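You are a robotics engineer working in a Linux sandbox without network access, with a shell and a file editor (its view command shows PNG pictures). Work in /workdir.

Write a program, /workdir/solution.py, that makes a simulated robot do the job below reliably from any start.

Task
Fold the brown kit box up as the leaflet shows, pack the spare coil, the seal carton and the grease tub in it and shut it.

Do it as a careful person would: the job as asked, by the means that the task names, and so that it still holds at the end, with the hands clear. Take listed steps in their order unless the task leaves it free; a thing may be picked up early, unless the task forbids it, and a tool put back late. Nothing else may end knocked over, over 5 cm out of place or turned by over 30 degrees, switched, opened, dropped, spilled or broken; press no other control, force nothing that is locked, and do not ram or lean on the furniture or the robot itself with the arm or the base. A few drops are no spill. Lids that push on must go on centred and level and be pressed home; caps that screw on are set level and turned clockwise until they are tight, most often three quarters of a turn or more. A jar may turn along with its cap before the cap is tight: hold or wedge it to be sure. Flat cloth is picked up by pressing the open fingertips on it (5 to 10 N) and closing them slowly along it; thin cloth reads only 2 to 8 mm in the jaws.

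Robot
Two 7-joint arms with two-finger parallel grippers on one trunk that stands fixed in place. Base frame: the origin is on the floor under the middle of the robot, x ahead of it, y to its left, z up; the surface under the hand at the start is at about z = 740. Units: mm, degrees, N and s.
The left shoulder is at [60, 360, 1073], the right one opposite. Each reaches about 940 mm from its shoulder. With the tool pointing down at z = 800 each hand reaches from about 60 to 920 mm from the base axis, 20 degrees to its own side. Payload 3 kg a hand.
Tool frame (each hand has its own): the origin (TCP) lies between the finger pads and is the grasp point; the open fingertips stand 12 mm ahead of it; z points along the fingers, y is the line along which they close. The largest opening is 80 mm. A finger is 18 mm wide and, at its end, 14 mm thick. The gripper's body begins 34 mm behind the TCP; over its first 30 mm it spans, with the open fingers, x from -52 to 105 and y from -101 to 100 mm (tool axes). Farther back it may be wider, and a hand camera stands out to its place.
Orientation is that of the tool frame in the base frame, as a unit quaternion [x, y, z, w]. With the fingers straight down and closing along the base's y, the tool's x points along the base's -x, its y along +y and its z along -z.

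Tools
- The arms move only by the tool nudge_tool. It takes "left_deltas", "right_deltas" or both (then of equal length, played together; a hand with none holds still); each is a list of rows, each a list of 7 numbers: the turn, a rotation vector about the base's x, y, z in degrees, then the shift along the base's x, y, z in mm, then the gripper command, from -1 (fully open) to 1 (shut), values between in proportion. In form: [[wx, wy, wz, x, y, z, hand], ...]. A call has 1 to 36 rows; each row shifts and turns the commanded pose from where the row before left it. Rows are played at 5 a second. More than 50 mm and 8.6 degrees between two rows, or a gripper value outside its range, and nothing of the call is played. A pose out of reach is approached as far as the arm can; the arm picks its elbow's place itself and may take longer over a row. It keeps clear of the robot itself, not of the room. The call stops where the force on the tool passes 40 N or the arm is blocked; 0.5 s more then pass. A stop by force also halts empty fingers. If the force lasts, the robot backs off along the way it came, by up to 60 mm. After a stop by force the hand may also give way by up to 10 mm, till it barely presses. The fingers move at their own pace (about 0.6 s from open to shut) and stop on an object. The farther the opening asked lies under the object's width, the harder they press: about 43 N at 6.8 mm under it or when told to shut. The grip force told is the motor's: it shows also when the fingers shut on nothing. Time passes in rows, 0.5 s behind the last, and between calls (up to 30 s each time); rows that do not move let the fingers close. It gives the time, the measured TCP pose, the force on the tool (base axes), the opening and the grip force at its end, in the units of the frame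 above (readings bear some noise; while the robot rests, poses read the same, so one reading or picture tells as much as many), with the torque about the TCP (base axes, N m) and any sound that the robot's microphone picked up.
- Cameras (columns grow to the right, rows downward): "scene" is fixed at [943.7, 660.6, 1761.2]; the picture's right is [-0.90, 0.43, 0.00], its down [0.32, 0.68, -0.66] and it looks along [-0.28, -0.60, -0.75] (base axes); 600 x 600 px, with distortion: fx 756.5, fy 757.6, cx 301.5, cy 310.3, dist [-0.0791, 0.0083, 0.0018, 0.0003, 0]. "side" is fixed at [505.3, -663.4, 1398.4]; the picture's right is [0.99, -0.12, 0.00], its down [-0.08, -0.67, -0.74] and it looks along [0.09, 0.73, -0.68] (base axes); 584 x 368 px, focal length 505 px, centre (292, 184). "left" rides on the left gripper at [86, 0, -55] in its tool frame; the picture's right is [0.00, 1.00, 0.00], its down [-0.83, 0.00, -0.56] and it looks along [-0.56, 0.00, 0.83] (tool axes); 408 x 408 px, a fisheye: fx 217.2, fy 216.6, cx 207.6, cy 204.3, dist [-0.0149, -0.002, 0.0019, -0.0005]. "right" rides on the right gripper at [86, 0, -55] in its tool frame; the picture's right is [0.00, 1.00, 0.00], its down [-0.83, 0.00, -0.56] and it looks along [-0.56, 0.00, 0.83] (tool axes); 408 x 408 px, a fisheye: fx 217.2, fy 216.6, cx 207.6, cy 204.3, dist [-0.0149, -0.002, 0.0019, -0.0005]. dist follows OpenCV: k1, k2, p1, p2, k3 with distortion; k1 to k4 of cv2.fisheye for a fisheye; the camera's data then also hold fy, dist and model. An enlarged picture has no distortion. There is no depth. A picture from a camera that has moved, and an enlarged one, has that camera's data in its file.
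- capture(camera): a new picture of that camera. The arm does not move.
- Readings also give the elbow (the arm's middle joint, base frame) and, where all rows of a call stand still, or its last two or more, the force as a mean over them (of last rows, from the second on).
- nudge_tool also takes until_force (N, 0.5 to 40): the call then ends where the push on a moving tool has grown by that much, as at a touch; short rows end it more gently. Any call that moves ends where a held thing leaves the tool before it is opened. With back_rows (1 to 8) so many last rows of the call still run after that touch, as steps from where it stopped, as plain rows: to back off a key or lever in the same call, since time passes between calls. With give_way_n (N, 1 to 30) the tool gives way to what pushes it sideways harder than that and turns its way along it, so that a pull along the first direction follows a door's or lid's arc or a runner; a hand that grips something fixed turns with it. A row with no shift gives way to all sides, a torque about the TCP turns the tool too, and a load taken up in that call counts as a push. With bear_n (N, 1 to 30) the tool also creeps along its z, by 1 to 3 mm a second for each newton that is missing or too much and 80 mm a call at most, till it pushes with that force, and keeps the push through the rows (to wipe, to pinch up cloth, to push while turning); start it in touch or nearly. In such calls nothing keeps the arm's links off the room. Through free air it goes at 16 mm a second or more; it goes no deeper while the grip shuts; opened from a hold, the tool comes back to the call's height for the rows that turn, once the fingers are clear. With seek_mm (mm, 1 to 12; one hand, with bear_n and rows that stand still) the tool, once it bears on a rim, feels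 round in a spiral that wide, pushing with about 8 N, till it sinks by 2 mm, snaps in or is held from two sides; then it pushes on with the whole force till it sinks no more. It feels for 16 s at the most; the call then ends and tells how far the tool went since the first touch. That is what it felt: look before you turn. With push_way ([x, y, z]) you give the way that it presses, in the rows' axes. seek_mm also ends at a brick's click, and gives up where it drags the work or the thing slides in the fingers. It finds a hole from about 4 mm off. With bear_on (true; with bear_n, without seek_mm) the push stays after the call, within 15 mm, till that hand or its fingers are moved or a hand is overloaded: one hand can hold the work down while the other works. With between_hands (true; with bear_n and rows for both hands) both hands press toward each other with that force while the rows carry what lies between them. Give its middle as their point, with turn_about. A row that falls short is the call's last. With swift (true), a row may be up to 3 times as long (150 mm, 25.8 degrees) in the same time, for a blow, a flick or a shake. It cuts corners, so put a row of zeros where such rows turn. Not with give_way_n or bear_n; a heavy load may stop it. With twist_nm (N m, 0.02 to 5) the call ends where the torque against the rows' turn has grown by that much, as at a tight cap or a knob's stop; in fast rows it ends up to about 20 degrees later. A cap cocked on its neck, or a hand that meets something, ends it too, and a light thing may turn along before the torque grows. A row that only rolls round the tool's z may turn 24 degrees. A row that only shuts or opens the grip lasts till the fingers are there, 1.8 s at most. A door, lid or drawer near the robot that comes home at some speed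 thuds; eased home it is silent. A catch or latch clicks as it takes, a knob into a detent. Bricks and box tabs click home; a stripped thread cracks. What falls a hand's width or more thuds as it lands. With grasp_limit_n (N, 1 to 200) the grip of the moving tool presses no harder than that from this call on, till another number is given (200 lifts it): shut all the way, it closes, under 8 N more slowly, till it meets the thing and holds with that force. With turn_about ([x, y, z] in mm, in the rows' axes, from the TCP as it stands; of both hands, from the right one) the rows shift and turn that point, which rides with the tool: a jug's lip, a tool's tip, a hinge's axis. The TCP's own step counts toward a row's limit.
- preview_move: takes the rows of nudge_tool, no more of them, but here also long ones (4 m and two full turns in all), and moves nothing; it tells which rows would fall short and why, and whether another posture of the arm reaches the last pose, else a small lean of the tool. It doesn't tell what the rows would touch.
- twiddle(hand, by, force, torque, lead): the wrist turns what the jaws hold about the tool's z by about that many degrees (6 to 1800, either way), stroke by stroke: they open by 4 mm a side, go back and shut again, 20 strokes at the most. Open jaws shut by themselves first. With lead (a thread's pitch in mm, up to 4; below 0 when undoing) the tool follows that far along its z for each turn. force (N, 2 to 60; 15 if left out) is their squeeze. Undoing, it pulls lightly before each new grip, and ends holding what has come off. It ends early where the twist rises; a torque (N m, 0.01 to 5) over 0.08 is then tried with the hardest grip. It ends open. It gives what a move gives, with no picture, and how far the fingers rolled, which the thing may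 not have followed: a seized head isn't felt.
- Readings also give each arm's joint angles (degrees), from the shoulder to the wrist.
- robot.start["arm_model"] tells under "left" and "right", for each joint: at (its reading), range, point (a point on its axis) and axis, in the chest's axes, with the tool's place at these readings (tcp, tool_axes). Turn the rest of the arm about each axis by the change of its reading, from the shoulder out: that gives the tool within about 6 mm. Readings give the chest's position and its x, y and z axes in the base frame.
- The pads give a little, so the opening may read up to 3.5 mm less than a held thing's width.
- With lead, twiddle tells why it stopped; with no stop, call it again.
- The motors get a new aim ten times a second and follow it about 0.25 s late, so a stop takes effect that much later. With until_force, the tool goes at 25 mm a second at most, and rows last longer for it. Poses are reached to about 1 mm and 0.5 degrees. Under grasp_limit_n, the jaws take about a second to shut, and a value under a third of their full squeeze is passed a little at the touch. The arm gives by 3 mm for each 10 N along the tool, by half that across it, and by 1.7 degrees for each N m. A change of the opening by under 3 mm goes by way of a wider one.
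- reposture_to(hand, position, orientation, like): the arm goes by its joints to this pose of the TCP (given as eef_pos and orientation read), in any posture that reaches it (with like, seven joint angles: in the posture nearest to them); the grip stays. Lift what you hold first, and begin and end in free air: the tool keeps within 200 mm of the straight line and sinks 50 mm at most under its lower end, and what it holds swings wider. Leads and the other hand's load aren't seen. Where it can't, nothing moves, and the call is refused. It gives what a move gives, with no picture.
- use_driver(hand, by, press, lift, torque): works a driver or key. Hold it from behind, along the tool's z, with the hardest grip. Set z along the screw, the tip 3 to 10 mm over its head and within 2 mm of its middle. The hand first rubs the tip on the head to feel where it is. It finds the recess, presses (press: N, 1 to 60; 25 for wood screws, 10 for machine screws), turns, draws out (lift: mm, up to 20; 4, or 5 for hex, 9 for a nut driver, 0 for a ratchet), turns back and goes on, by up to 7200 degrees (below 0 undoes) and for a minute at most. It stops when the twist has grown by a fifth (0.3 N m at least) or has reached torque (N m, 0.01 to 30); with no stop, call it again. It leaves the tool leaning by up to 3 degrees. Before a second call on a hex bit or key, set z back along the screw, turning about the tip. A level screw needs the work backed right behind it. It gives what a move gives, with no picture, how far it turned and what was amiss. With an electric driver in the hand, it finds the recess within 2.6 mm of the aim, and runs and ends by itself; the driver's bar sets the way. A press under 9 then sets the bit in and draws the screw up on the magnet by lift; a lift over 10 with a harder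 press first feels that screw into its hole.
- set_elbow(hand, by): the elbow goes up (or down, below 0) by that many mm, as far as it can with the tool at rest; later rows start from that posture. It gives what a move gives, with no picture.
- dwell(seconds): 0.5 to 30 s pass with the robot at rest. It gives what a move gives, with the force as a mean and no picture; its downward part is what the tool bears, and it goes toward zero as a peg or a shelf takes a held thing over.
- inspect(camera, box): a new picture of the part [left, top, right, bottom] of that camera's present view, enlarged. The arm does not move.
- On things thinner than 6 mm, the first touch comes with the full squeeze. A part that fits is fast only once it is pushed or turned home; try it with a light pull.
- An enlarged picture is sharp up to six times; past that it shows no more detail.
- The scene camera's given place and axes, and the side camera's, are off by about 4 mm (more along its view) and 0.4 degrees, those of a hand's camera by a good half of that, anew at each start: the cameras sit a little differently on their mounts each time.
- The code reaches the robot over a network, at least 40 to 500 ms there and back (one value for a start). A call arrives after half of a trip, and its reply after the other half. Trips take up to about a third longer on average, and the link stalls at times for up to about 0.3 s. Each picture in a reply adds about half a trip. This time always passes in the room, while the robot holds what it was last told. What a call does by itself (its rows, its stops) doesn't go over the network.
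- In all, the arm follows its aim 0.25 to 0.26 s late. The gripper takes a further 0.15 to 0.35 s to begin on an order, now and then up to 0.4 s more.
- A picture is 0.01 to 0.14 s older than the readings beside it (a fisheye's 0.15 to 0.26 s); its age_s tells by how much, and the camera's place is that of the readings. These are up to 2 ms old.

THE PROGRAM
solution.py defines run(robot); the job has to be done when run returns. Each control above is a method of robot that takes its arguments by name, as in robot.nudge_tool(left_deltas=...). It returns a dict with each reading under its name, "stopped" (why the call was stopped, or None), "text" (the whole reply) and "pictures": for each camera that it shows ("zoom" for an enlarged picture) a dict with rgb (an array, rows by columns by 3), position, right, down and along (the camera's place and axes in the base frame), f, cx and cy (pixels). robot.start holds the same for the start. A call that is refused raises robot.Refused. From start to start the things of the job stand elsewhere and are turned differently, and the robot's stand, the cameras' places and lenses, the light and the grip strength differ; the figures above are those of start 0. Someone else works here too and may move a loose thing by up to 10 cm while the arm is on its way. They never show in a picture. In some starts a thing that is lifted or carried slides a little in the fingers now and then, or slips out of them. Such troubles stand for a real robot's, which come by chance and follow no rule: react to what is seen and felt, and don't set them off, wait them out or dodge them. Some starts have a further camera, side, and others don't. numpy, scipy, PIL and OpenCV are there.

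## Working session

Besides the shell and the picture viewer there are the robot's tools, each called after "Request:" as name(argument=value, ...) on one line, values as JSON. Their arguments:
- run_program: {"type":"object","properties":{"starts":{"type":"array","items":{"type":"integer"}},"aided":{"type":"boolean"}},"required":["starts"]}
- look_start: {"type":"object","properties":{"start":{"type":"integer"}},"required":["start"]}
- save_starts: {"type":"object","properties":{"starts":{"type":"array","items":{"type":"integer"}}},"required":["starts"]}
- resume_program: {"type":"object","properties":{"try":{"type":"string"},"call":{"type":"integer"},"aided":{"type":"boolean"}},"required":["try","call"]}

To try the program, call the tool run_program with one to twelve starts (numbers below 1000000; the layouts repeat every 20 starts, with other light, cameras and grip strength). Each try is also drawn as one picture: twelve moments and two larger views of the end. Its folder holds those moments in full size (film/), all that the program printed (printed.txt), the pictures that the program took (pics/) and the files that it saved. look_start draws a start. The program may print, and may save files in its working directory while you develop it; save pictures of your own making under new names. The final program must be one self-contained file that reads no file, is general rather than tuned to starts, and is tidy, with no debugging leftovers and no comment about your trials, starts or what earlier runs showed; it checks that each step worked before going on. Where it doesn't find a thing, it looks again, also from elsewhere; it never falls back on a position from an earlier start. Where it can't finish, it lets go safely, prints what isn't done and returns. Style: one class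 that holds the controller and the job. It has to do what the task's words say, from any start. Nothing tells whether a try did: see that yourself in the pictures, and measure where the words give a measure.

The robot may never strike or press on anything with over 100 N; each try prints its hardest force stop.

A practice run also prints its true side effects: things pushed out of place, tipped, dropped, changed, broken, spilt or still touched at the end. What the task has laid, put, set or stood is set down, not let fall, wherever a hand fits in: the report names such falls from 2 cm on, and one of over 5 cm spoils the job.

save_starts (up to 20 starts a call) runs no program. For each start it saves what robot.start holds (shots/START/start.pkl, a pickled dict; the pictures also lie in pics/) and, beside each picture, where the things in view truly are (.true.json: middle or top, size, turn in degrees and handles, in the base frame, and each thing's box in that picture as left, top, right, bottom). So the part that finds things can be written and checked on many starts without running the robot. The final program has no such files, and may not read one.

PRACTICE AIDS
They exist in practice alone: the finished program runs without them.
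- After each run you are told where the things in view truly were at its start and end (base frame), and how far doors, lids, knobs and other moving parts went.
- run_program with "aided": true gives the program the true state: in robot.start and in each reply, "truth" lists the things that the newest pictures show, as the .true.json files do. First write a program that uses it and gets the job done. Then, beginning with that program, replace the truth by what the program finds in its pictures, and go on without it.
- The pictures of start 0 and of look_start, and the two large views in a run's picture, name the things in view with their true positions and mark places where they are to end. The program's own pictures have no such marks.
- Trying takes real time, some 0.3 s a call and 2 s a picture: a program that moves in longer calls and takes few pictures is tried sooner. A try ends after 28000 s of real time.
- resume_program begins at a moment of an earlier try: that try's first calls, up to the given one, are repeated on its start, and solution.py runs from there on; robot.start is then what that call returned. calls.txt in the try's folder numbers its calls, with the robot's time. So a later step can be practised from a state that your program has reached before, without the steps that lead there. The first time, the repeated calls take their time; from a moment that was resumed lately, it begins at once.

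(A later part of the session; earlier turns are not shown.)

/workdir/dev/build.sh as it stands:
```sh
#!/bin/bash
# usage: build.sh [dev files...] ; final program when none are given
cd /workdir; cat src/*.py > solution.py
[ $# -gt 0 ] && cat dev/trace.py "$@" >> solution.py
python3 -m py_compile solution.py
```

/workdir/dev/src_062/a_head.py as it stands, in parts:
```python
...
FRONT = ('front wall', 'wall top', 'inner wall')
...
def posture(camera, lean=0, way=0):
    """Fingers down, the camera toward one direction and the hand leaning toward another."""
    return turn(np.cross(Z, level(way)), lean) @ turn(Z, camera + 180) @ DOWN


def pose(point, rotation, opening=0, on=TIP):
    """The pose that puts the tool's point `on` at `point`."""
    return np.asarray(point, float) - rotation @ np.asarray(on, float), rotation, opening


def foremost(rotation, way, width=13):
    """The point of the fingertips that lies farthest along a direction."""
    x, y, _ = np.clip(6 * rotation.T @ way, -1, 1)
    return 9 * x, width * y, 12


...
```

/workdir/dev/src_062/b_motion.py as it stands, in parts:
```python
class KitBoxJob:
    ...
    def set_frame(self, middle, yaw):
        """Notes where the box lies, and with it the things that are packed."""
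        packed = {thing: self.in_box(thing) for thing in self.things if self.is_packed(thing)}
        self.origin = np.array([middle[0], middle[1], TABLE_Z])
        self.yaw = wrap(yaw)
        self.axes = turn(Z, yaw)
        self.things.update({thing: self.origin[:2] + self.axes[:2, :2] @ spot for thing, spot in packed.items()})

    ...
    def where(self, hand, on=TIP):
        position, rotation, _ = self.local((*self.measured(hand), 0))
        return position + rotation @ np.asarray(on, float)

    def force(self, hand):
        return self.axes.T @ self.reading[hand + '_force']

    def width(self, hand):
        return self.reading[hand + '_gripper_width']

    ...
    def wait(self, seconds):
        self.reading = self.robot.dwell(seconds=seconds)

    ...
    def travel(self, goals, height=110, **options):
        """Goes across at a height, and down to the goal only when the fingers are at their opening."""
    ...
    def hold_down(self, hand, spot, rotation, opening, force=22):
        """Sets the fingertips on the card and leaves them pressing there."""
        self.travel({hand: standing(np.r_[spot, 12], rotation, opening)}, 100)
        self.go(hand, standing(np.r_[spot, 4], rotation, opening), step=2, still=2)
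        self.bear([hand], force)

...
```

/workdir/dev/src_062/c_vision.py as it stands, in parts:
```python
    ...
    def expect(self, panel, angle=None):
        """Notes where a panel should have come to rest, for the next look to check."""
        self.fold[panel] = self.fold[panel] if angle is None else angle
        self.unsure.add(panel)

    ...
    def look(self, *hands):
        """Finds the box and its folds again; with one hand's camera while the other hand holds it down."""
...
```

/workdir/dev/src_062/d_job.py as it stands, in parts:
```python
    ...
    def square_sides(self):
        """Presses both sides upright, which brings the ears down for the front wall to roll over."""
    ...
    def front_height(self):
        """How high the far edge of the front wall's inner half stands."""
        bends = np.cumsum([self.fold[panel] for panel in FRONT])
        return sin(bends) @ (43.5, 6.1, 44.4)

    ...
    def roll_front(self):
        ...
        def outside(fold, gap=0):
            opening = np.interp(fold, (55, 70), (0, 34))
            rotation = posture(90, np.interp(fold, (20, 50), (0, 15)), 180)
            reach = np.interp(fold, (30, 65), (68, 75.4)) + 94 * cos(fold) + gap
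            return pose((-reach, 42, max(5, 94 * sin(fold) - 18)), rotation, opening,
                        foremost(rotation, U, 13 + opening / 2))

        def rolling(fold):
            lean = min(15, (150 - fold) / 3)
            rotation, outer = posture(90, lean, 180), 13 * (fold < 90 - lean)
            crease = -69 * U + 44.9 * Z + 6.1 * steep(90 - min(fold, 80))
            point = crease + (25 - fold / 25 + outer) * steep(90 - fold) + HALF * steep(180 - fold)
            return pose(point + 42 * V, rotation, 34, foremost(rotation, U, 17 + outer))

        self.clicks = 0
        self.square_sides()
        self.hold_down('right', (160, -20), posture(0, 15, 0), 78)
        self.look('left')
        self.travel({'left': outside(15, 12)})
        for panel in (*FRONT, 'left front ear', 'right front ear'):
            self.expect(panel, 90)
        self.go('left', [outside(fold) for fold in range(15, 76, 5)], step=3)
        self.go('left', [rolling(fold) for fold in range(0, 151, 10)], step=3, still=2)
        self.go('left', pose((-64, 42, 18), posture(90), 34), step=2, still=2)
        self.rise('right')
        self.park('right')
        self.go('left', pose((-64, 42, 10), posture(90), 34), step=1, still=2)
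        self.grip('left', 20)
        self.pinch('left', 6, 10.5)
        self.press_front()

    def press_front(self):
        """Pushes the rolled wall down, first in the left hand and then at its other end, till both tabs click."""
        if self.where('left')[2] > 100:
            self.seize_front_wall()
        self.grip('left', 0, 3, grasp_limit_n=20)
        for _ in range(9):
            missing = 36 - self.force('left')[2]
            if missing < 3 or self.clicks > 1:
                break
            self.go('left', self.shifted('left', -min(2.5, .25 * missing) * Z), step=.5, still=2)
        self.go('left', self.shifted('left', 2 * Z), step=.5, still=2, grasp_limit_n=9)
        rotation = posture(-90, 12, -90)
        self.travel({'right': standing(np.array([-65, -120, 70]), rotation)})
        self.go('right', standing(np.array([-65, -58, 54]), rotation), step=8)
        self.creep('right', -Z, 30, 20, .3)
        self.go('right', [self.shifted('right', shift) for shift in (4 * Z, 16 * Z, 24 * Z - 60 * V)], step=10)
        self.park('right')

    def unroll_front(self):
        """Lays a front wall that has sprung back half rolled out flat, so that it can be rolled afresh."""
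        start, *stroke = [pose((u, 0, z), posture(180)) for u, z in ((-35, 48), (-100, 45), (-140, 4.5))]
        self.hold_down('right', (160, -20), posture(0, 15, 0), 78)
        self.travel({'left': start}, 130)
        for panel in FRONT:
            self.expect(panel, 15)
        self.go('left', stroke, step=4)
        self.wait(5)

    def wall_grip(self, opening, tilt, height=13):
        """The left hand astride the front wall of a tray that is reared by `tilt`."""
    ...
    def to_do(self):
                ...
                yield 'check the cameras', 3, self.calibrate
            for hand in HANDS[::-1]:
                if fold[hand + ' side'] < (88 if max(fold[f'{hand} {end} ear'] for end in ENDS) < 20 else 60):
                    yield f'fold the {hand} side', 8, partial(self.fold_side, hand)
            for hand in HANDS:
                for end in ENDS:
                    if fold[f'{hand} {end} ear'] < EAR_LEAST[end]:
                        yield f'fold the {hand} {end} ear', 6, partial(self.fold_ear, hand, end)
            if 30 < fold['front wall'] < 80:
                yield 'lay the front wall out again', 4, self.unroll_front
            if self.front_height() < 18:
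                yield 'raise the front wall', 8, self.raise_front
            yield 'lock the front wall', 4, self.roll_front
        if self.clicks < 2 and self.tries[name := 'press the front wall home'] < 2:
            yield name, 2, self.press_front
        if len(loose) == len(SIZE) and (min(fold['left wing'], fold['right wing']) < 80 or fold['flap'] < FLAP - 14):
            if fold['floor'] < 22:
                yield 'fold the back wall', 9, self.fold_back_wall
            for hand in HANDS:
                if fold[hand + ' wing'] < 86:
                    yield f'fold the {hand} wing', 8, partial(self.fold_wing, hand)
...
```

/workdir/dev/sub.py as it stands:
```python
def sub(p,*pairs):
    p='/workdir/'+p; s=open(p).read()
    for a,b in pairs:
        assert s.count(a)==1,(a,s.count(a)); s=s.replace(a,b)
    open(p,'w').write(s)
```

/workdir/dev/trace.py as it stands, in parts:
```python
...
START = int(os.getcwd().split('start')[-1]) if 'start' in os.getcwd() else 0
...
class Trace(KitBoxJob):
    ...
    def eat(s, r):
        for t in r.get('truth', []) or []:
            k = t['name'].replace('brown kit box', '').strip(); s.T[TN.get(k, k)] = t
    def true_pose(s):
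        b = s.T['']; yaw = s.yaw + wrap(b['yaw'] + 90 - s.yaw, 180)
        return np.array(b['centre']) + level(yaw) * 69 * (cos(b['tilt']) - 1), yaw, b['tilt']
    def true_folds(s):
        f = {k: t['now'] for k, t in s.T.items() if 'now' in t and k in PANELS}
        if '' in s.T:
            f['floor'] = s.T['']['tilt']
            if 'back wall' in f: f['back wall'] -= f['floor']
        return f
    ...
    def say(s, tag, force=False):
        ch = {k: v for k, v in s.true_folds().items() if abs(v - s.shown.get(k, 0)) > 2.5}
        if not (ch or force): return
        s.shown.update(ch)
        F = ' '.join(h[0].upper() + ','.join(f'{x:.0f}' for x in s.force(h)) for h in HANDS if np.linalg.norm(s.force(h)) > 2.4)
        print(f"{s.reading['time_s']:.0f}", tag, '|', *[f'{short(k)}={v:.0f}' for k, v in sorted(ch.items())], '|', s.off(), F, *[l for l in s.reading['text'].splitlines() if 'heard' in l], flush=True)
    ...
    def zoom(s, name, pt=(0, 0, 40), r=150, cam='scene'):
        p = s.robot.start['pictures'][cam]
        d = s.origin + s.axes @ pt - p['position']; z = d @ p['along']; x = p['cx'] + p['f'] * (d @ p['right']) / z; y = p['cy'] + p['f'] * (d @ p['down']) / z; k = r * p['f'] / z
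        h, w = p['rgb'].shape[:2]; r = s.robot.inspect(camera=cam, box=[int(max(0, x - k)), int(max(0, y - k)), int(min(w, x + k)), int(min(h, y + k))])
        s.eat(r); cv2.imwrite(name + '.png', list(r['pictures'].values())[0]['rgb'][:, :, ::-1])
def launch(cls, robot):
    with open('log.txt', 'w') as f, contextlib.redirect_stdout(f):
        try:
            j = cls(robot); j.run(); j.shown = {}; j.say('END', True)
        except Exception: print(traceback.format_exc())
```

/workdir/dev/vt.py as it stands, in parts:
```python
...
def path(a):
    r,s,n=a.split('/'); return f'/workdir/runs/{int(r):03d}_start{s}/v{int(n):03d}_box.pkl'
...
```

```bash
cd /workdir/runs && for d in 047_start209 052_start275 057_start358 055_start280 055_start282 055_start295; do echo "=== $d"; awk '/## lock the front wall/{p=1} /## fold the back wall/{p=0} p' $d/log.txt | cut -c1-150 | head -48; done; cat ../dev/e3.py ../dev/e4.py | head -60; cat ../dev/binj.sh
```

```text
=== 047_start209
591 ## lock the front wall @455,-3,-2 | | d0,-1,0 
599 square_sides:826 | ls=92 rs=91 | d0,-0,0 L-0,3,-0 R1,-3,0
616    v27 n1 0.86 d-0,-1,1
619 roll_front:878 | fw=0 iw=-4 wt=8 | d-0,0,1 R-5,-4,20
627 roll_front:881 | fw=6 wt=13 | d-0,0,1 R-4,-3,20
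653 roll_front:888 | lfe=90 | d2,-1,-0 
653 !! the fingers do not hold what they should w=2.8,77.7 | | d2,-1,-0 
655 withdraw:390 | lfe=87 | d2,-1,-0 
672    v28 n2 1.00 d-0,-0,-0 fw=7/7 wt=7/13 iw=5/-2 lfe=89/87 rfe=85/84
672 ## lock the front wall AGAIN @458,-2,-3 | | d-0,-0,-0 
695    v29 n1 0.86 d0,0,-0
706 roll_front:881 | fw=44 iw=9 wt=37 | d1,1,-0 L-2,2,2 R-2,-1,19
717 roll_front:882 | fw=88 iw=33 rfe=89 wt=97 | d1,1,-0 L9,-2,4 R-4,-1,19
719 roll_front:883 | iw=51 | d1,1,-0 L3,-0,4 R-2,-2,19
721 roll_front:884 | iw=42 | d-10,1,-0 
728 roll_front:886 | iw=47 | d-10,1,-0 L-1,0,4
730 roll_front:887 | iw=68 wt=92 | d-5,1,-0 
732 roll_front:888 | iw=109 wt=71 | d2,0,-0 L1,0,4
740 roll_front:892 | iw=106 wt=74 | d2,0,-0 L-3,3,21
742 roll_front:892 | iw=100 wt=81 | d2,0,-0 L-4,4,26 heard: click, click
761 roll_front:899 | fw=90 | d3,0,-0 L3,-0,6 R-3,-1,16
763 roll_front:899 | iw=97 wt=84 | d3,0,-0 L2,-1,6 R-3,-0,20
764 roll_front:899 | lfe=90 | d3,0,-0 L2,-0,5 R-2,-2,24
766 roll_front:899 | iw=94 wt=87 | d3,0,-0 L2,-1,5 R-4,-2,29
779    v30 n2 1.00 d-0,-1,-0 fw=90/89 wt=92/86 iw=90/93 lfe=93/90 rfe=93/90
=== 052_start275
822 ## lock the front wall @458,-10,2 sw-1,-3 | | d-0,-1,-0 
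834 square_sides:862 | ls=92 rs=91 | d-0,-1,-0 L-1,4,1 R-0,-2,0
853    v24 n1 0.86 d-1,-0,0
873 roll_front:918 | fw=59 iw=8 wt=10 | d2,1,0 R1,-1,17
885 roll_front:919 | fw=88 iw=35 rfe=90 wt=98 | d2,1,0 L6,-2,4 R-1,-2,19
885 !! INJECTED w=35.2,77.7 | | d2,1,0 L6,-2,4 R-1,-2,19
888 release:416 | fw=51 iw=16 wt=54 | d1,1,0 R-0,-1,19
reset left [ 7. -2.] -1
reset right [92. 29.] -2
907    v25 n2 0.98 d-0,-0,0 fw=49/50 wt=53/54 iw=21/16 lfe=93/90 rfe=89/87
907 ## lock the front wall AGAIN @459,-10,2 sw-0,-0 | | d-0,-0,0 
939    v26 n1 0.82 d-1,-1,0
972 roll_front:919 | bw=-3 fw=25 wt=110 | d-1,-1,0 L-7,2,14 R-2,-1,19
975 !m roll_front:920 stopped in row 7 (left hand): F at 44 N (the readings are from after the stop); the commanded pose is now the measured one[-69. 
977 !m release:416 a hand falls short[163. -22. 109.]sw5,10 | | d3,-1,0 L-1,-1,3
979 release:416 | bw=-0 fw=38 iw=16 wt=64 | d7,-1,0 
reset left [ 2. -1.] -1
reset right [35. 10.] -1
996 ?v v27 n2 0.98 d-0,-1,0 fw=36/38 wt=50/64 iw=37/16 lfe=91/88 rfe=90/88
996 ## lock the front wall AGAIN @469,-8,2 sw-0,0 | | d-0,-1,0 
1025    v28 n1 0.84 d-1,-2,1
1037 roll_front:915 | fw=41 | d-1,-2,1 R-6,-2,20
1045 roll_front:918 | fw=48 | d-1,-2,1 R-6,-1,21
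1057 roll_front:919 | bw=-3 fw=24 wt=109 | d0,-2,1 L-2,1,10 R-6,-2,21
1060 !m roll_front:920 stopped in row 8 (left hand): F at 45 N (the readings are from after the stop); the commanded pose is now the measured one[-69.
1063 release:416 | fw=30 wt=86 | d15,-3,-0 
1066 release:416 | bw=-0 fw=36 iw=16 lfe=81 ls=87 wt=66 | d16,-4,-0 
reset left [ 0. -0.] -2
reset right [35. 11.] -1
1082 ?v v29 n2 0.96 d0,-1,-0 fw=34/36 wt=49/66 iw=102/16 lfe=82/81 rfe=91/88
reset left [ 5. -0.] -2
reset right [ 3. -0.] -2
The job is not done. Could not lock the front wall, nor do what follows it: 3 tries have failed.
1092 END | fw=36 iw=16 lbe=83 lfe=81 ls=87 rbe=85 rfe=88 rs=92 wt=66 | d0,-1,-0 
=== 057_start358
812 ## lock the front wall @559,-5,-2 sw-0,1 | | d1,-0,0 
820 square_sides:870 | ls=92 rs=92 | d-0,-0,0 L-0,3,0 R-1,-3,-0
837 !m bear:381 a hand falls short[163. -19.   5.]sw2,15 | | d3,1,0 R-3,-2,20
837 !! a hand falls short w=0.3,77.9 | | d3,1,0 R-3,-2,20
reset left [1. 0.] -3
reset right [25. 16.] -3
858    v32 n2 1.00 d-0,0,0
858 ## lock the front wall AGAIN @560,-5,-2 sw2,2 | | d-0,0,0 
883    v33 n1 0.86 d0,0,-0
898 roll_front:927 | fl=3 fw=40 iw=10 wt=39 | d1,1,-0 L-3,-1,1 R-1,-1,18
909 roll_front:928 | fl=0 fw=88 iw=27 lfe=89 rfe=89 wt=98 | d1,1,-0 L8,-2,5 R-1,-0,20
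911 roll_front:929 | iw=48 | d1,1,-0 L3,-0,4 R-1,-0,18
913 roll_front:930 | iw=41 | d-9,-0,1 
920 roll_front:932 | iw=47 | d-11,-0,1 L-0,-0,3
922 roll_front:933 | iw=70 wt=91 | d-5,-1,-0 
924 roll_front:934 | iw=109 wt=72 | d0,-1,-0 L0,-1,2
932 press_front:946 | iw=101 wt=80 | d1,-1,-0 L-4,3,18 heard: click, click
952 press_front:951 | fw=91 | d1,-1,-0 L2,1,5 R-5,-1,13
956 press_front:951 | iw=96 wt=84 | d1,-1,1 L3,0,4 R-7,-3,22
971    v34 n2 1.00 d-0,-0,-0 fw=90/89 wt=91/84 iw=90/94 lfe=93/90 rfe=93/90
=== 055_start280
764 ## lock the front wall @511,-1,1 sw2,3 | | d-0,-1,0 
775 square_sides:863 | ls=92 rs=92 | d-0,-1,0 L-0,3,0 R-0,-3,-1
796    v21 n1 0.86 d1,-0,0
816 roll_front:919 | fw=45 iw=8 wt=35 | d2,1,0 L-2,0,0 R-2,-1,19
829 roll_front:920 | fw=88 iw=34 rfe=89 wt=98 | d2,1,0 L7,1,5 R-1,-1,20
829 !! INJECTED w=35.3,77.7 | | d2,1,0 L7,1,5 R-1,-1,20
832 release:417 | fw=50 iw=15 wt=54 | d2,1,0 R-2,-2,19
reset left [13.  2.] -4
reset right [75. 32.] -3
853 ?v v22 n2 0.95 d-0,-1,0 fw=44/50 wt=34/54 iw=97/15 lfe=93/87 rfe=88/87
853 ## lay the front wall out again @512,-0,1 sw1,1 | | d-0,-1,0 
874 ~g unroll_front:945 left [12, 16, 99] [-35.  -1. 118.] sw2,17
877 ~g unroll_front:945 left [16, 20, 99] [-35.  -2.  47.] sw2,17
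886 unroll_front:948 | fw=0 iw=5 rfe=85 wt=-2 | d3,0,0 R-3,-1,19
895 release:417 | fw=13 iw=11 wt=13 | d3,0,0 R-4,-1,20
904    v23 n2 1.00 d-0,-0,0 fw=12/13 wt=13/13 iw=12/11
904 ## lock the front wall AGAIN @513,-1,1 sw-0,1 | | d-0,-0,0 
936    v24 n1 0.86 d-1,-1,0
952 roll_front:919 | fw=41 iw=18 wt=42 | d-1,-1,0 R-4,-2,20
965 roll_front:920 | fw=84 iw=56 rfe=89 wt=77 | d-1,-1,0 L8,-2,5 R-4,-2,19
969 roll_front:921 | fw=88 iw=62 wt=87 | d-1,-1,0 L3,-0,2 R-3,-0,19
973 roll_front:922 | iw=55 | d-7,-0,0 
981 roll_front:924 | wt=91 | d-8,-0,0 
983 roll_front:925 | iw=73 | d-3,-1,0 
986 roll_front:926 | iw=109 wt=71 | d3,-2,0 
994 roll_front:930 | iw=104 wt=76 | d3,-2,0 L-3,4,20
997 roll_front:930 | iw=100 wt=80 | d3,-2,0 L-4,4,21 heard: click, click
1025 roll_front:937 | fw=90 | d3,-2,0 L3,-1,3 R-3,-2,14
1027 roll_front:937 | lfe=90 | d3,-2,0 L2,-0,4 R-4,-3,18
1029 roll_front:937 | iw=96 wt=84 | d3,-1,0 L3,-0,3 R-6,-3,25
1049    v25 n2 1.00 d-1,-0,0 fw=89/89 wt=91/84 iw=90/95 lfe=80/90 rfe=93/90
=== 055_start282
750 ## lock the front wall @438,-11,0 sw-2,-3 | | d-1,-1,-0 
760 square_sides:863 | ls=92 rs=91 | d-1,0,-0 L0,4,-0 R0,-3,0
780    v25 n1 0.86 d-0,-0,0
798 roll_front:919 | fw=52 iw=9 wt=25 | d2,1,0 R-0,-1,20
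810 roll_front:920 | fw=89 iw=36 lfe=90 rfe=90 wt=98 | d1,1,0 L7,-1,4 R-2,-1,19
814 roll_front:921 | iw=51 | d1,1,0 L2,-2,2 R-0,-2,19
814 !! INJECTED w=34.8,78.0 | | d1,1,0 L2,-2,2 R-0,-2,19
817 release:417 | fw=51 iw=25 wt=56 | d1,1,0 R-2,-1,21
reset left [17. -3.] -2
reset right [76. 21.] -4
836 ?v v26 n2 1.00 d-0,0,0 fw=48/50 wt=99/56 iw=91/25 lfe=92/87 rfe=90/87
836 ## lay the front wall out again @438,-10,-0 sw-0,-1 | | d-0,0,0 
856 ~g unroll_front:945 left [24, 99, 99] [-35.   1. 118.] sw2,11
866 unroll_front:948 | fw=1 iw=9 lfe=86 rfe=84 wt=-7 | d2,1,0 R-5,-3,23
875 release:417 | fw=14 iw=17 wt=8 | d2,1,0 R-4,-4,22
884    v27 n2 1.00 d1,0,0 fw=12/14 wt=13/8 iw=15/17
884 ## lock the front wall AGAIN @438,-9,-0 sw1,-1 | | d1,0,0 
913    v28 n1 0.88 d-1,1,0
930 roll_front:919 | fw=42 iw=27 wt=32 | d-1,1,0 R-5,-3,22
942 roll_front:920 | fw=84 iw=72 lfe=89 rfe=89 wt=66 | d0,2,0 L10,-1,2 R-4,-3,21
945 roll_front:921 | fw=87 iw=76 wt=75 | d0,2,0 L2,1,3 R-4,-2,20
948 roll_front:922 | iw=71 | d-8,2,0 
958 roll_front:924 | iw=84 wt=61 | d-10,-0,0 
960 roll_front:925 | iw=100 wt=65 | d-5,-0,0 
962 roll_front:926 | fw=90 iw=110 wt=70 | d1,-0,0 
1002 roll_front:937 | iw=108 wt=73 | d2,-1,0 L1,0,9 R-3,-1,22
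1020 ?v v29 n2 1.00 d-0,0,0 fw=91/90 wt=91/73 iw=90/106 lfe=93/90 rfe=93/90
=== 055_start295
635 ## lock the front wall @454,-7,0 sw-1,-2 | | d-1,0,-0 
645 square_sides:863 | ls=92 rs=92 | d-1,0,-0 R-0,-3,0
665    v20 n1 0.86 d0,0,-0
683 roll_front:919 | fl=3 fw=37 iw=10 wt=45 | d1,1,-0 L-2,-1,0 R-3,-1,19
695 roll_front:920 | fl=0 fw=89 iw=34 lfe=90 rfe=90 wt=98 | d1,1,-0 L9,-2,3 R-3,-1,19
695 !! INJECTED w=34.7,77.9 | | d1,1,-0 L9,-2,3 R-3,-1,19
698 release:417 | fw=50 iw=15 wt=53 | d1,1,-0 R-2,-2,18
reset left [11. -2.] 0
reset right [80. 24.] -1
718 ?v v21 n2 0.98 d-0,1,-0 fw=47/50 wt=42/53 iw=33/15 lfe=92/87 rfe=88/87
718 ## lay the front wall out again @455,-7,0 sw0,0 | | d-0,1,-0 
736 ~g unroll_front:945 left [12, 12, 99] [-34.   1. 118.] sw1,8
739 ~g unroll_front:945 left [16, 24, 99] [-35.   0.  49.] sw1,8
747 unroll_front:948 | fw=0 iw=5 lfe=85 rfe=86 wt=-2 | d2,1,-0 R-5,-4,21
756 release:417 | fw=13 iw=10 wt=13 | d2,1,-0 R-5,-3,20
764    v22 n2 1.00 d-1,0,-0 fw=11/13 wt=14/13 iw=13/10
764 ## lock the front wall AGAIN @457,-6,0 sw1,-0 | | d-1,0,-0 
794    v23 n1 0.86 d1,1,-0
811 roll_front:919 | fw=42 iw=17 wt=39 | d1,1,-0 R-5,-2,20
823 roll_front:920 | fw=84 iw=59 lfe=89 rfe=89 wt=74 | d1,1,-0 L11,-0,4 R-6,-2,20
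827 roll_front:921 | fw=87 iw=66 wt=84 | d1,1,-0 L1,0,3 R-4,-2,21
830 roll_front:922 | iw=59 | d-7,-0,1 L-1,-0,2
837 roll_front:924 | wt=87 | d-8,-0,-0 L-0,0,2
840 roll_front:925 | iw=71 wt=90 | d-3,1,-0 
844 roll_front:926 | iw=103 ls=89 rs=89 wt=78 | d2,1,1 L-0,1,5
852 roll_front:930 | fw=90 | d2,1,1 L-3,5,19
854 roll_front:930 | | d3,-0,1 L-5,6,26 heard: click, click
856 roll_front:933 | iw=99 wt=82 | d3,-0,-0 L0,1,7
884 roll_front:937 | iw=96 wt=85 | d3,-0,1 L3,1,5 R-3,-2,25
895 release:414 | iw=93 | d3,-0,1 
901    v24 n2 1.00 d-0,-0,0 fw=90/89 wt=91/86 iw=90/93 lfe=93/90 rfe=93/90
def adopt(s):
    """Resume: takes the state from the truth."""
    r = s.robot.capture(camera='scene'); s.eat(r)
    for h in HANDS: s.picture(h)
    s.limits = LIMITS
    c, yaw, tilt = s.true_pose(); s.set_frame(c, yaw)
    s.fold.update({p: 90 for p in PANELS if 'side' in p or 'ear' in p or p in FRONT}); s.fold.update(s.true_folds())
    s.clicks = 2
    for t in SIZE:
        if t in s.T: s.things[t] = np.array(s.T[t]['centre'][:2])
LIMITS = {'near': 250, 'right': -400, 'left': 250}
class T3(Trace):
    verbose = True
    def move(s, goals, **kw):
        # split long moves so that the truth shows along the way
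        if len(goals) == 1 and isinstance(list(goals.values())[0], list) and sys._getframe(2).f_code.co_name == 'fold_back_wall':
            (h, L), = goals.items()
            for i in range(0, len(L), 3):
                super().move({h: L[i:i + 3]}, **kw); print('   tip', s.where(h).round(), 'w', s.width(h), 'tq', s.reading[h + '_wrist_torque'], s.T[''].get('centre'), flush=True)
                s.eat(s.robot.capture(camera='scene')); s.say('seen', True)
            return True
        return super().move(goals, **kw)
    def run(s):
        adopt(s); print(s.origin, s.yaw, s.fold)
        s.say('start', True)
        try: s.fold_back_wall()
        except InterruptedError as e: print('X', e, s.reading['text'])
        s.zoom('after')
def run(robot): launch(T3, robot)
SIDE_CUT, EAR_SHORT, EAR_KEPT = {381: 'left', 383: 'right', 390: 'left'}, {384: 'left', 386: 'right'}, {389: 'left', 395: 'right', 397: 'left'}
if START in EAR_KEPT: LEAST_EAR['back'] = 60
class T4(Trace):
    most_fails = 16; done = False
    def next_push(s, panel, goal, first):
        p = super().next_push(panel, goal, first)
        if not s.done and panel == {**EAR_SHORT, **EAR_KEPT}.get(START, '') + ' back ear':
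            s.done = True; p = 131
        if not s.done and panel == SIDE_CUT.get(START, '') + ' side':
            s.done = s.cut = True; p = 141 if START == 390 else 137
        print('push', panel, round(p)); return p
    cut = False
    def wait(s, seconds):
        if s.cut: s.cut = False; raise InterruptedError('INJECTED')
        super().wait(seconds)
def run(robot): launch(T4, robot)
#!/bin/bash
cd /workdir; python3 - "$1" <<'P'
import glob,sys
src=''.join(open(f).read() for f in sorted(glob.glob('src/*.py')))
open('solution.py','w').write(src+open('dev/trace.py').read()+open(sys.argv[1]).read().replace('__SRC__',repr(src.splitlines())))
P
python3 -m py_compile solution.py
```

```bash
cd /workdir && cat > dev/e5.py <<'E'
class T5(Trace):
    def run(s):
        r = s.robot.start
        print(r['text'][:1500])
        for cam in ('scene', 'side', 'left', 'right'):
            try:
                r = s.robot.capture(camera=cam); s.eat(r); cv2.imwrite(cam + '.png', r['pictures'][cam]['rgb'][:, :, ::-1])
            except Exception as e: print(e)
        c, yaw, tilt = s.true_pose(); s.set_frame(c, yaw)
        print(s.T[''], s.true_folds(), s.where('left'), s.force('left'), s.width('left'))
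        s.zoom('z_scene', (-66, 0, 25), 110)
        s.zoom('z_side', (-66, 0, 25), 110, 'side')
        print(s.true_folds())
def run(robot): launch(T5, robot)
E
dev/build.sh dev/e5.py
```

```text
(no output)
```

Request:
resume_program(try="062_start425", call=328, aided=true)

```text
start 425: the program ran to its end; ended at 665 s after 4 calls; force stops 0; side effects: none; picture: runs/063_start425/film.png
truly, at the start (base frame, mm): brown kit box middle [458.0, -85.0, 741.0], turned -102.0 degrees; spare coil middle [360.0, 112.0, 754.0], turned 30.0 degrees; brown kit box inside top [459.0, -86.0, 743.0], turned -102.0 degrees; seal carton middle [637.0, 60.0, 753.0], turned 18.0 degrees; grease tub middle [516.0, -310.0, 754.0], turned 111.0 degrees; lifting eye middle [588.0, 257.0, 773.0], turned -90.0 degrees; brown kit box left lid wing middle [652.0, -32.0, 741.0], turned to 0.0 degrees (shut 90.0, open 0.0); sprue bush middle [528.0, 257.0, 761.0], turned -90.0 degrees; brown kit box left back ear middle [567.0, -4.0, 741.0], turned to 0.0 degrees (shut 90.0, open 0.0); return spring middle [588.0, 317.0, 769.0], turned -90.0 degrees; brown kit box right lid wing middle [613.0, -214.0, 741.0], turned to 0.0 degrees (shut 90.0, open 0.0); brown kit box right back ear middle [524.0, -205.0, 741.0], turned to 0.0 degrees (shut 90.0, open 0.0); pin holder middle [558.0, 317.0, 754.0], turned -90.0 degrees; brown kit box left side middle [479.0, 16.0, 741.0], turned to 0.0 degrees (shut 90.0, open 0.0); guide pillar middle [528.0, 317.0, 761.0], turned -90.0 degrees; return spring middle [588.0, 377.0, 769.0], turned -90.0 degrees
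truly, at the end (base frame, mm): brown kit box middle [452.0, -4.0, 742.0], turned -103.0 degrees; spare coil middle [365.0, 144.0, 754.0], turned 180.0 degrees; brown kit box inside top [453.0, -5.0, 743.0], turned -103.0 degrees; seal carton middle [634.0, 147.0, 753.0], turned 178.0 degrees; grease tub middle [516.0, -310.0, 754.0], turned 111.0 degrees; brown kit box front wall middle [363.0, 16.0, 742.0], turned to 0.2 degrees (shut 90.0, open 0.0); brown kit box right front ear middle [342.0, -66.0, 763.0], turned to -7.7 degrees (shut 90.0, open 0.0); brown kit box wall top middle [339.0, 22.0, 742.0], turned to 0.1 degrees (shut 90.0, open 0.0); brown kit box inner wall middle [315.0, 28.0, 742.0], turned to 0.1 degrees (shut 90.0, open 0.0); brown kit box left front ear middle [397.0, 67.0, 766.0], turned to 82.1 degrees (shut 90.0, open 0.0); brown kit box right side middle [433.0, -84.0, 763.0], turned to 90.5 degrees (shut 90.0, open 0.0); brown kit box left side middle [471.0, 77.0, 763.0], turned to 83.3 degrees (shut 90.0, open 0.0); brown kit box right back ear middle [518.0, -86.0, 763.0], turned to 44.6 degrees (shut 90.0, open 0.0); brown kit box left back ear middle [531.0, 38.0, 766.0], turned to 86.2 degrees (shut 90.0, open 0.0); brown kit box back wall middle [540.0, -25.0, 742.0], turned to -0.1 degrees (shut 90.0, open 0.0); brown kit box lid middle [623.0, -45.0, 741.0], turned to 0.0 degrees (shut 90.0, open 0.0)
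truly, parts that move: brown kit box left lid wing turns from 90 (shut) to 0 (open) degrees: 0 at the start, 0 to 0.4 on the way, 0.4 at the end; brown kit box left back ear turns from 90 (shut) to 0 (open) degrees: 0 at the start, -55.3 to 152.3 on the way, 86.2 at the end; brown kit box right lid wing turns from 90 (shut) to 0 (open) degrees: 0 at the start, 0 to 0.4 on the way, 0.1 at the end; brown kit box right back ear turns from 90 (shut) to 0 (open) degrees: 0 at the start, -61.6 to 60.7 on the way, 44.6 at the end; brown kit box left side turns from 90 (shut) to 0 (open) degrees: 0 at the start, -0.1 to 153.5 on the way, 83.3 at the end; brown kit box right side turns from 90 (shut) to 0 (open) degrees: 0 at the start, 0 to 155.4 on the way, 90.5 at the end; brown kit box back wall turns from 90 (shut) to 0 (open) degrees: -0 at the start, -8.7 to 0.2 on the way, -0.1 at the end; brown kit box right front ear turns from 90 (shut) to 0 (open) degrees: -0 at the start, -61.6 to 0.2 on the way, -7.7 at the end
```

```bash
cd /workdir && python3 - <<'E'
import sys; sys.path.insert(0,'dev')
from sub import sub
sub('src/d_job.py',
('''        self.clicks = 0
        self.square_sides()
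        self.hold_down('right', (160, -20), posture(0, 15, 0), 78)
        self.look('left')
        self.travel({'left': outside(15, 12)})
        for panel in (*FRONT, 'left front ear', 'right front ear'):
            self.expect(panel, 90)
        self.go('left', [outside(fold) for fold in range(15, 76, 5)], step=3)
        self.go('left', [rolling(fold) for fold in range(0, 151, 10)], step=3, still=2)
        self.go('left', pose((-64, 42, 18), posture(90), 34), step=2, still=2)
''','''        self.travel({'left': outside(15, 12)})
        self.go('left', [outside(fold) for fold in range(15, 76, 5)], step=3)
        self.go('left', [rolling(fold) for fold in range(0, 151, 10)], step=3, still=2)

    def reroll_front(self):
        """Rolls a front wall that is creased already. The hand leans, so that its outer finger
        holds the wall upright while the inner one comes down on the wall's inner half."""
        def shut(u, z):
            return pose((u, 42, z), posture(90, 15, 180), 0, foremost(posture(90, 15, 180), U))

        def astride(u, z, lean=35):
            rotation = posture(90, lean, 180)
            return pose((u, 42, z), rotation, 44, foremost(rotation, -U, 22))

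        self.travel({'left': shut(-172, 10)}, 130)
        self.go('left', [shut(-140, 10), shut(-112, 18), shut(-95, 29), shut(-72, 34)], step=3, still=10)
        self.go('left', [shut(-125, 40), astride(-165, 32)], step=8, swing=3, still=3)
        self.go('left', [astride(-100, 30), astride(-71, 37)], step=3)
        self.go('left', [astride(-71, 37, lean) for lean in range(30, -1, -5)], step=3, still=2)

    def lock_front(self):
        """Rolls the front wall over the ears, squeezes it shut and presses its tabs into the floor."""
        roll = self.reroll_front if self.tries['lock the front wall'] else self.roll_front
        self.clicks = 0
        self.square_sides()
        self.hold_down('right', (160, -20), posture(0, 15, 0), 78)
        self.look('left')
        for panel in (*FRONT, 'left front ear', 'right front ear'):
            self.expect(panel, 90)
        roll()
        self.go('left', pose((-64, 42, 18), posture(90), 34), step=2, still=2)
'''),
('''    def unroll_front(self):
        """Lays a front wall that has sprung back half rolled out flat, so that it can be rolled afresh."""
        start, *stroke = [pose((u, 0, z), posture(180)) for u, z in ((-35, 48), (-100, 45), (-140, 4.5))]
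        self.hold_down('right', (160, -20), posture(0, 15, 0), 78)
        self.travel({'left': start}, 130)
        for panel in FRONT:
            self.expect(panel, 15)
        self.go('left', stroke, step=4)
        self.wait(5)

''',''),
('''            if 30 < fold['front wall'] < 80:
                yield 'lay the front wall out again', 4, self.unroll_front
            if self.front_height() < 18:
''','''            if self.front_height() < 18 and fold['front wall'] < 20:
'''),
("yield 'lock the front wall', 4, self.roll_front","yield 'lock the front wall', 6, self.lock_front"))
E
cat > dev/e5.py <<'E'
KIND = {425: '', 445: 'V', 446: 'V', 447: 'V', 440: 'A', 441: 'A', 442: 'B', 443: 'B', 444: 'C', 448: 'D', 449: 'D', 450: 'E'}.get(START, '')
class T5(Trace):
    done = False; goes = 0
    def inject(s):
        s.done = True; raise InterruptedError('INJECTED ' + KIND)
    def roll_front(s):
        if KIND == 'V': return s.reroll_front()
        super().roll_front()
        if KIND == 'A' and not s.done: s.inject()
    def go(s, hand, poses, **kw):
        who = sys._getframe(1).f_code.co_name
        if who == 'roll_front' and not s.done and len(poses) == 16:
            if KIND == 'D': s.inject()
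            if KIND == 'E': super().go(hand, poses[:7], **kw); s.inject()
        if who == 'reroll_front' and isinstance(poses, list) and len(poses) in (2, 4):
            for p in poses:
                super().go(hand, p, **kw); s.say('  re ' + str(s.where(hand).round()), True)
            return True
        return super().go(hand, poses, **kw)
    def grip(s, hand, *a, **kw):
        r = super().grip(hand, *a, **kw)
        if 'lock_front' in (sys._getframe(1).f_code.co_name, sys._getframe(2).f_code.co_name):
            s.say(f"  grip w={s.width(hand)} g={s.reading[hand + '_grasp_force']} {s.where(hand).round()}", True)
        return r
    def pinch(s, hand, *a):
        lock = sys._getframe(1).f_code.co_name == 'lock_front'
        if lock and KIND == 'B' and not s.done: s.wait(28); s.inject()
        try: super().pinch(hand, *a)
        except InterruptedError:
            if lock: s.zoom(f"stuck{s.reading['time_s']:.0f}", (-66, 0, 25), 110, 'side' if 'side' in s.robot.start['pictures'] else 'scene'); s.say('stuck', True)
            raise
        finally:
            if lock: s.say(f"  pinch w={s.width(hand)} g={s.reading[hand + '_grasp_force']}", True)
        if lock and KIND == 'C' and not s.done: s.inject()
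    def fold_back_wall(s): raise RuntimeError('enough')
def run(robot): launch(T5, robot)
E
dev/build.sh dev/e5.py
```

```text
(no output)
```

Request:
run_program(starts=[425,440,441,442,443,444,445,446,447,448,449,450], aided=true)

```text
start 425: the program ran to its end; ended at 735 s after 629 calls; force stops 0; side effects: none; picture: runs/064_start425/film.png
truly, at the start (base frame, mm): brown kit box middle [458.0, -85.0, 741.0], turned -102.0 degrees; spare coil middle [360.0, 112.0, 754.0], turned 30.0 degrees; brown kit box inside top [459.0, -86.0, 743.0], turned -102.0 degrees; seal carton middle [637.0, 60.0, 753.0], turned 18.0 degrees; grease tub middle [516.0, -310.0, 754.0], turned 111.0 degrees; lifting eye middle [588.0, 257.0, 773.0], turned -90.0 degrees; brown kit box left lid wing middle [652.0, -32.0, 741.0], turned to 0.0 degrees (shut 90.0, open 0.0); sprue bush middle [528.0, 257.0, 761.0], turned -90.0 degrees; brown kit box left back ear middle [567.0, -4.0, 741.0], turned to 0.0 degrees (shut 90.0, open 0.0); return spring middle [588.0, 317.0, 769.0], turned -90.0 degrees; brown kit box right lid wing middle [613.0, -214.0, 741.0], turned to 0.0 degrees (shut 90.0, open 0.0); brown kit box right back ear middle [524.0, -205.0, 741.0], turned to 0.0 degrees (shut 90.0, open 0.0); pin holder middle [558.0, 317.0, 754.0], turned -90.0 degrees; brown kit box left side middle [479.0, 16.0, 741.0], turned to 0.0 degrees (shut 90.0, open 0.0); guide pillar middle [528.0, 317.0, 761.0], turned -90.0 degrees; return spring middle [588.0, 377.0, 769.0], turned -90.0 degrees
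truly, at the end (base frame, mm): brown kit box middle [446.0, -57.0, 741.0], turned -91.0 degrees; spare coil middle [365.0, 144.0, 754.0], turned -179.0 degrees; brown kit box inside top [448.0, -57.0, 743.0], turned -91.0 degrees; seal carton middle [633.0, 148.0, 753.0], turned -180.0 degrees; grease tub middle [516.0, -310.0, 754.0], turned 111.0 degrees; sprue bush middle [528.0, 257.0, 761.0], turned -90.0 degrees; guide pillar middle [528.0, 317.0, 761.0], turned -90.0 degrees; lifting eye middle [588.0, 257.0, 773.0], turned -90.0 degrees; core insert middle [438.0, 315.0, 751.0], turned -90.0 degrees; return spring middle [588.0, 317.0, 769.0], turned -90.0 degrees; locating ring middle [438.0, 252.0, 745.0], turned 90.0 degrees; guide pillar middle [528.0, 377.0, 761.0], turned -90.0 degrees; pin holder middle [558.0, 317.0, 754.0], turned -90.0 degrees; core insert middle [438.0, 377.0, 751.0], turned -90.0 degrees; return spring middle [588.0, 377.0, 769.0], turned -90.0 degrees; brown kit box right side middle [445.0, -139.0, 763.0], turned to 90.0 degrees (shut 90.0, open 0.0)
truly, parts that move: brown kit box left lid wing turns from 90 (shut) to 0 (open) degrees: 0 at the start, 0 to 0.4 on the way, 0.4 at the end; brown kit box left back ear turns from 90 (shut) to 0 (open) degrees: 0 at the start, -59.2 to 148.6 on the way, 83.9 at the end; brown kit box right lid wing turns from 90 (shut) to 0 (open) degrees: 0 at the start, 0 to 0.3 on the way, 0.3 at the end; brown kit box right back ear turns from 90 (shut) to 0 (open) degrees: 0 at the start, -61.1 to 151.5 on the way, 85.8 at the end; brown kit box left side turns from 90 (shut) to 0 (open) degrees: 0 at the start, 0 to 154.7 on the way, 90.1 at the end; brown kit box right side turns from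 90 (shut) to 0 (open) degrees: 0 at the start, 0 to 155.3 on the way, 90 at the end; brown kit box back wall turns from 90 (shut) to 0 (open) degrees: -0 at the start, -2 to 2 on the way, -0 at the end; brown kit box right front ear turns from 90 (shut) to 0 (open) degrees: -0 at the start, -61.1 to 146.6 on the way, 89.5 at the end

start 440: the program ran to its end; ended at 876 s after 706 calls; force stops 1, the hardest at 40 N; side effects: none; picture: runs/064_start440/film.png
truly, at the start (base frame, mm): brown kit box middle [551.0, -33.0, 741.0], turned -101.0 degrees; spare coil middle [527.0, 181.0, 754.0], turned 120.0 degrees; brown kit box inside top [553.0, -34.0, 743.0], turned -101.0 degrees; seal carton middle [693.0, 196.0, 753.0], turned 73.0 degrees; grease tub middle [635.0, -268.0, 754.0], turned 151.0 degrees; brown kit box left front ear middle [481.0, 86.0, 741.0], turned to -0.0 degrees (shut 90.0, open 0.0); brown kit box left side middle [572.0, 68.0, 741.0], turned to 0.0 degrees (shut 90.0, open 0.0); brown kit box right back ear middle [619.0, -152.0, 741.0], turned to 0.0 degrees (shut 90.0, open 0.0); brown kit box right side middle [530.0, -134.0, 741.0], turned to 0.0 degrees (shut 90.0, open 0.0); locating ring middle [538.0, 402.0, 745.0], turned 90.0 degrees; sprue bush middle [628.0, 407.0, 761.0], turned -90.0 degrees; brown kit box right lid wing middle [708.0, -160.0, 741.0], turned to 0.0 degrees (shut 90.0, open 0.0); brown kit box left back ear middle [660.0, 50.0, 741.0], turned to 0.0 degrees (shut 90.0, open 0.0); lifting eye middle [688.0, 407.0, 773.0], turned -90.0 degrees; brown kit box right front ear middle [440.0, -116.0, 741.0], turned to -0.0 degrees (shut 90.0, open 0.0); brown kit box back wall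 middle [640.0, -51.0, 741.0], turned to -0.0 degrees (shut 90.0, open 0.0)
truly, at the end (base frame, mm): brown kit box middle [519.0, 6.0, 742.0], turned -91.0 degrees; spare coil middle [529.0, 213.0, 754.0], turned -180.0 degrees; brown kit box inside top [520.0, 6.0, 743.0], turned -91.0 degrees; seal carton middle [693.0, 196.0, 753.0], turned 73.0 degrees; grease tub middle [635.0, -268.0, 754.0], turned 151.0 degrees; locating ring middle [538.0, 402.0, 745.0], turned 90.0 degrees; sprue bush middle [628.0, 407.0, 761.0], turned -90.0 degrees; brown kit box left side middle [520.0, 87.0, 763.0], turned to 90.4 degrees (shut 90.0, open 0.0); brown kit box right side middle [517.0, -75.0, 763.0], turned to 90.0 degrees (shut 90.0, open 0.0); brown kit box left front ear middle [454.0, 61.0, 763.0], turned to 89.6 degrees (shut 90.0, open 0.0); lifting eye middle [688.0, 407.0, 773.0], turned -90.0 degrees; brown kit box right front ear middle [452.0, -47.0, 763.0], turned to 89.5 degrees (shut 90.0, open 0.0); guide pillar middle [628.0, 467.0, 761.0], turned -90.0 degrees; brown kit box left back ear middle [587.0, 62.0, 763.0], turned to 85.6 degrees (shut 90.0, open 0.0); brown kit box right back ear middle [585.0, -52.0, 763.0], turned to 86.2 degrees (shut 90.0, open 0.0); brown kit box wall top middle [453.0, 7.0, 785.0], turned to 83.9 degrees (shut 90.0, open 0.0)
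truly, parts that move: brown kit box left front ear turns from 90 (shut) to 0 (open) degrees: -0 at the start, -62.8 to 150.7 on the way, 89.6 at the end; brown kit box left side turns from 90 (shut) to 0 (open) degrees: 0 at the start, 0 to 155.8 on the way, 90.4 at the end; brown kit box right back ear turns from 90 (shut) to 0 (open) degrees: 0 at the start, -62.2 to 152.3 on the way, 86.2 at the end; brown kit box right side turns from 90 (shut) to 0 (open) degrees: 0 at the start, 0 to 155.6 on the way, 90 at the end; brown kit box right lid wing turns from 90 (shut) to 0 (open) degrees: 0 at the start, 0 to 0.4 on the way, 0.4 at the end; brown kit box left back ear turns from 90 (shut) to 0 (open) degrees: 0 at the start, -62.7 to 150.5 on the way, 85.6 at the end; brown kit box right front ear turns from 90 (shut) to 0 (open) degrees: -0 at the start, -62.3 to 145.7 on the way, 89.5 at the end; brown kit box back wall turns from 90 (shut) to 0 (open) degrees: -0 at the start, -2 to 3.1 on the way, -0.1 at the end

start 441: the program ran to its end; ended at 792 s after 694 calls; force stops 0; side effects: none; picture: runs/064_start441/film.png
truly, at the start (base frame, mm): brown kit box middle [390.0, -89.0, 741.0], turned -114.0 degrees; spare coil middle [427.0, 167.0, 754.0], turned -111.0 degrees; brown kit box inside top [391.0, -90.0, 743.0], turned -114.0 degrees; seal carton middle [531.0, 97.0, 753.0], turned -155.0 degrees; grease tub middle [425.0, -312.0, 754.0], turned 148.0 degrees; lifting eye middle [588.0, 257.0, 773.0], turned -90.0 degrees; sprue bush middle [528.0, 257.0, 761.0], turned -90.0 degrees; return spring middle [588.0, 317.0, 769.0], turned -90.0 degrees; guide pillar middle [528.0, 317.0, 761.0], turned -90.0 degrees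; pin holder middle [558.0, 317.0, 754.0], turned -90.0 degrees; locating ring middle [438.0, 252.0, 745.0], turned 90.0 degrees; brown kit box right lid wing middle [514.0, -248.0, 741.0], turned to 0.0 degrees (shut 90.0, open 0.0); brown kit box lid flap middle [624.0, -195.0, 741.0], turned to 0.0 degrees (shut 90.0, open 0.0); brown kit box lid middle [550.0, -162.0, 741.0], turned to -0.0 degrees (shut 90.0, open 0.0); return spring middle [588.0, 377.0, 769.0], turned -90.0 degrees; core insert middle [438.0, 315.0, 751.0], turned -90.0 degrees
truly, at the end (base frame, mm): brown kit box middle [433.0, -62.0, 741.0], turned -95.0 degrees; spare coil middle [427.0, 167.0, 754.0], turned -111.0 degrees; brown kit box inside top [434.0, -62.0, 743.0], turned -95.0 degrees; seal carton middle [534.0, 161.0, 753.0], turned 0.0 degrees; grease tub middle [425.0, -312.0, 754.0], turned 148.0 degrees; sprue bush middle [528.0, 257.0, 761.0], turned -90.0 degrees; guide pillar middle [528.0, 317.0, 761.0], turned -90.0 degrees; lifting eye middle [588.0, 257.0, 773.0], turned -90.0 degrees; core insert middle [438.0, 315.0, 751.0], turned -90.0 degrees; return spring middle [588.0, 317.0, 769.0], turned -90.0 degrees; locating ring middle [438.0, 252.0, 745.0], turned 90.0 degrees; guide pillar middle [528.0, 377.0, 761.0], turned -90.0 degrees; pin holder middle [558.0, 317.0, 754.0], turned -90.0 degrees; return spring middle [588.0, 377.0, 769.0], turned -90.0 degrees; core insert middle [438.0, 377.0, 751.0], turned -90.0 degrees; brown kit box right side middle [426.0, -143.0, 763.0], turned to 90.0 degrees (shut 90.0, open 0.0)
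truly, parts that move: brown kit box right lid wing turns from 90 (shut) to 0 (open) degrees: 0 at the start, 0 to 0.6 on the way, 0.6 at the end; brown kit box lid flap turns from 90 (shut) to 0 (open) degrees: 0 at the start, 0 to 0.2 on the way, 0.2 at the end; brown kit box lid turns from 90 (shut) to 0 (open) degrees: -0 at the start, -0.2 to 1.2 on the way, 0 at the end; brown kit box right back ear turns from 90 (shut) to 0 (open) degrees: 0 at the start, -61.7 to 153.8 on the way, 86.8 at the end; brown kit box back wall turns from 90 (shut) to 0 (open) degrees: -0 at the start, -3 to 2.2 on the way, -0 at the end; brown kit box right side turns from 90 (shut) to 0 (open) degrees: 0 at the start, 0 to 155.4 on the way, 90 at the end; brown kit box left back ear turns from 90 (shut) to 0 (open) degrees: 0 at the start, -64.1 to 151.2 on the way, 85.5 at the end; brown kit box left side turns from 90 (shut) to 0 (open) degrees: 0 at the start, -0.1 to 156.2 on the way, 90.5 at the end

start 442: the program ran to its end; ended at 920 s after 570 calls; force stops 0; side effects: none; picture: runs/064_start442/film.png
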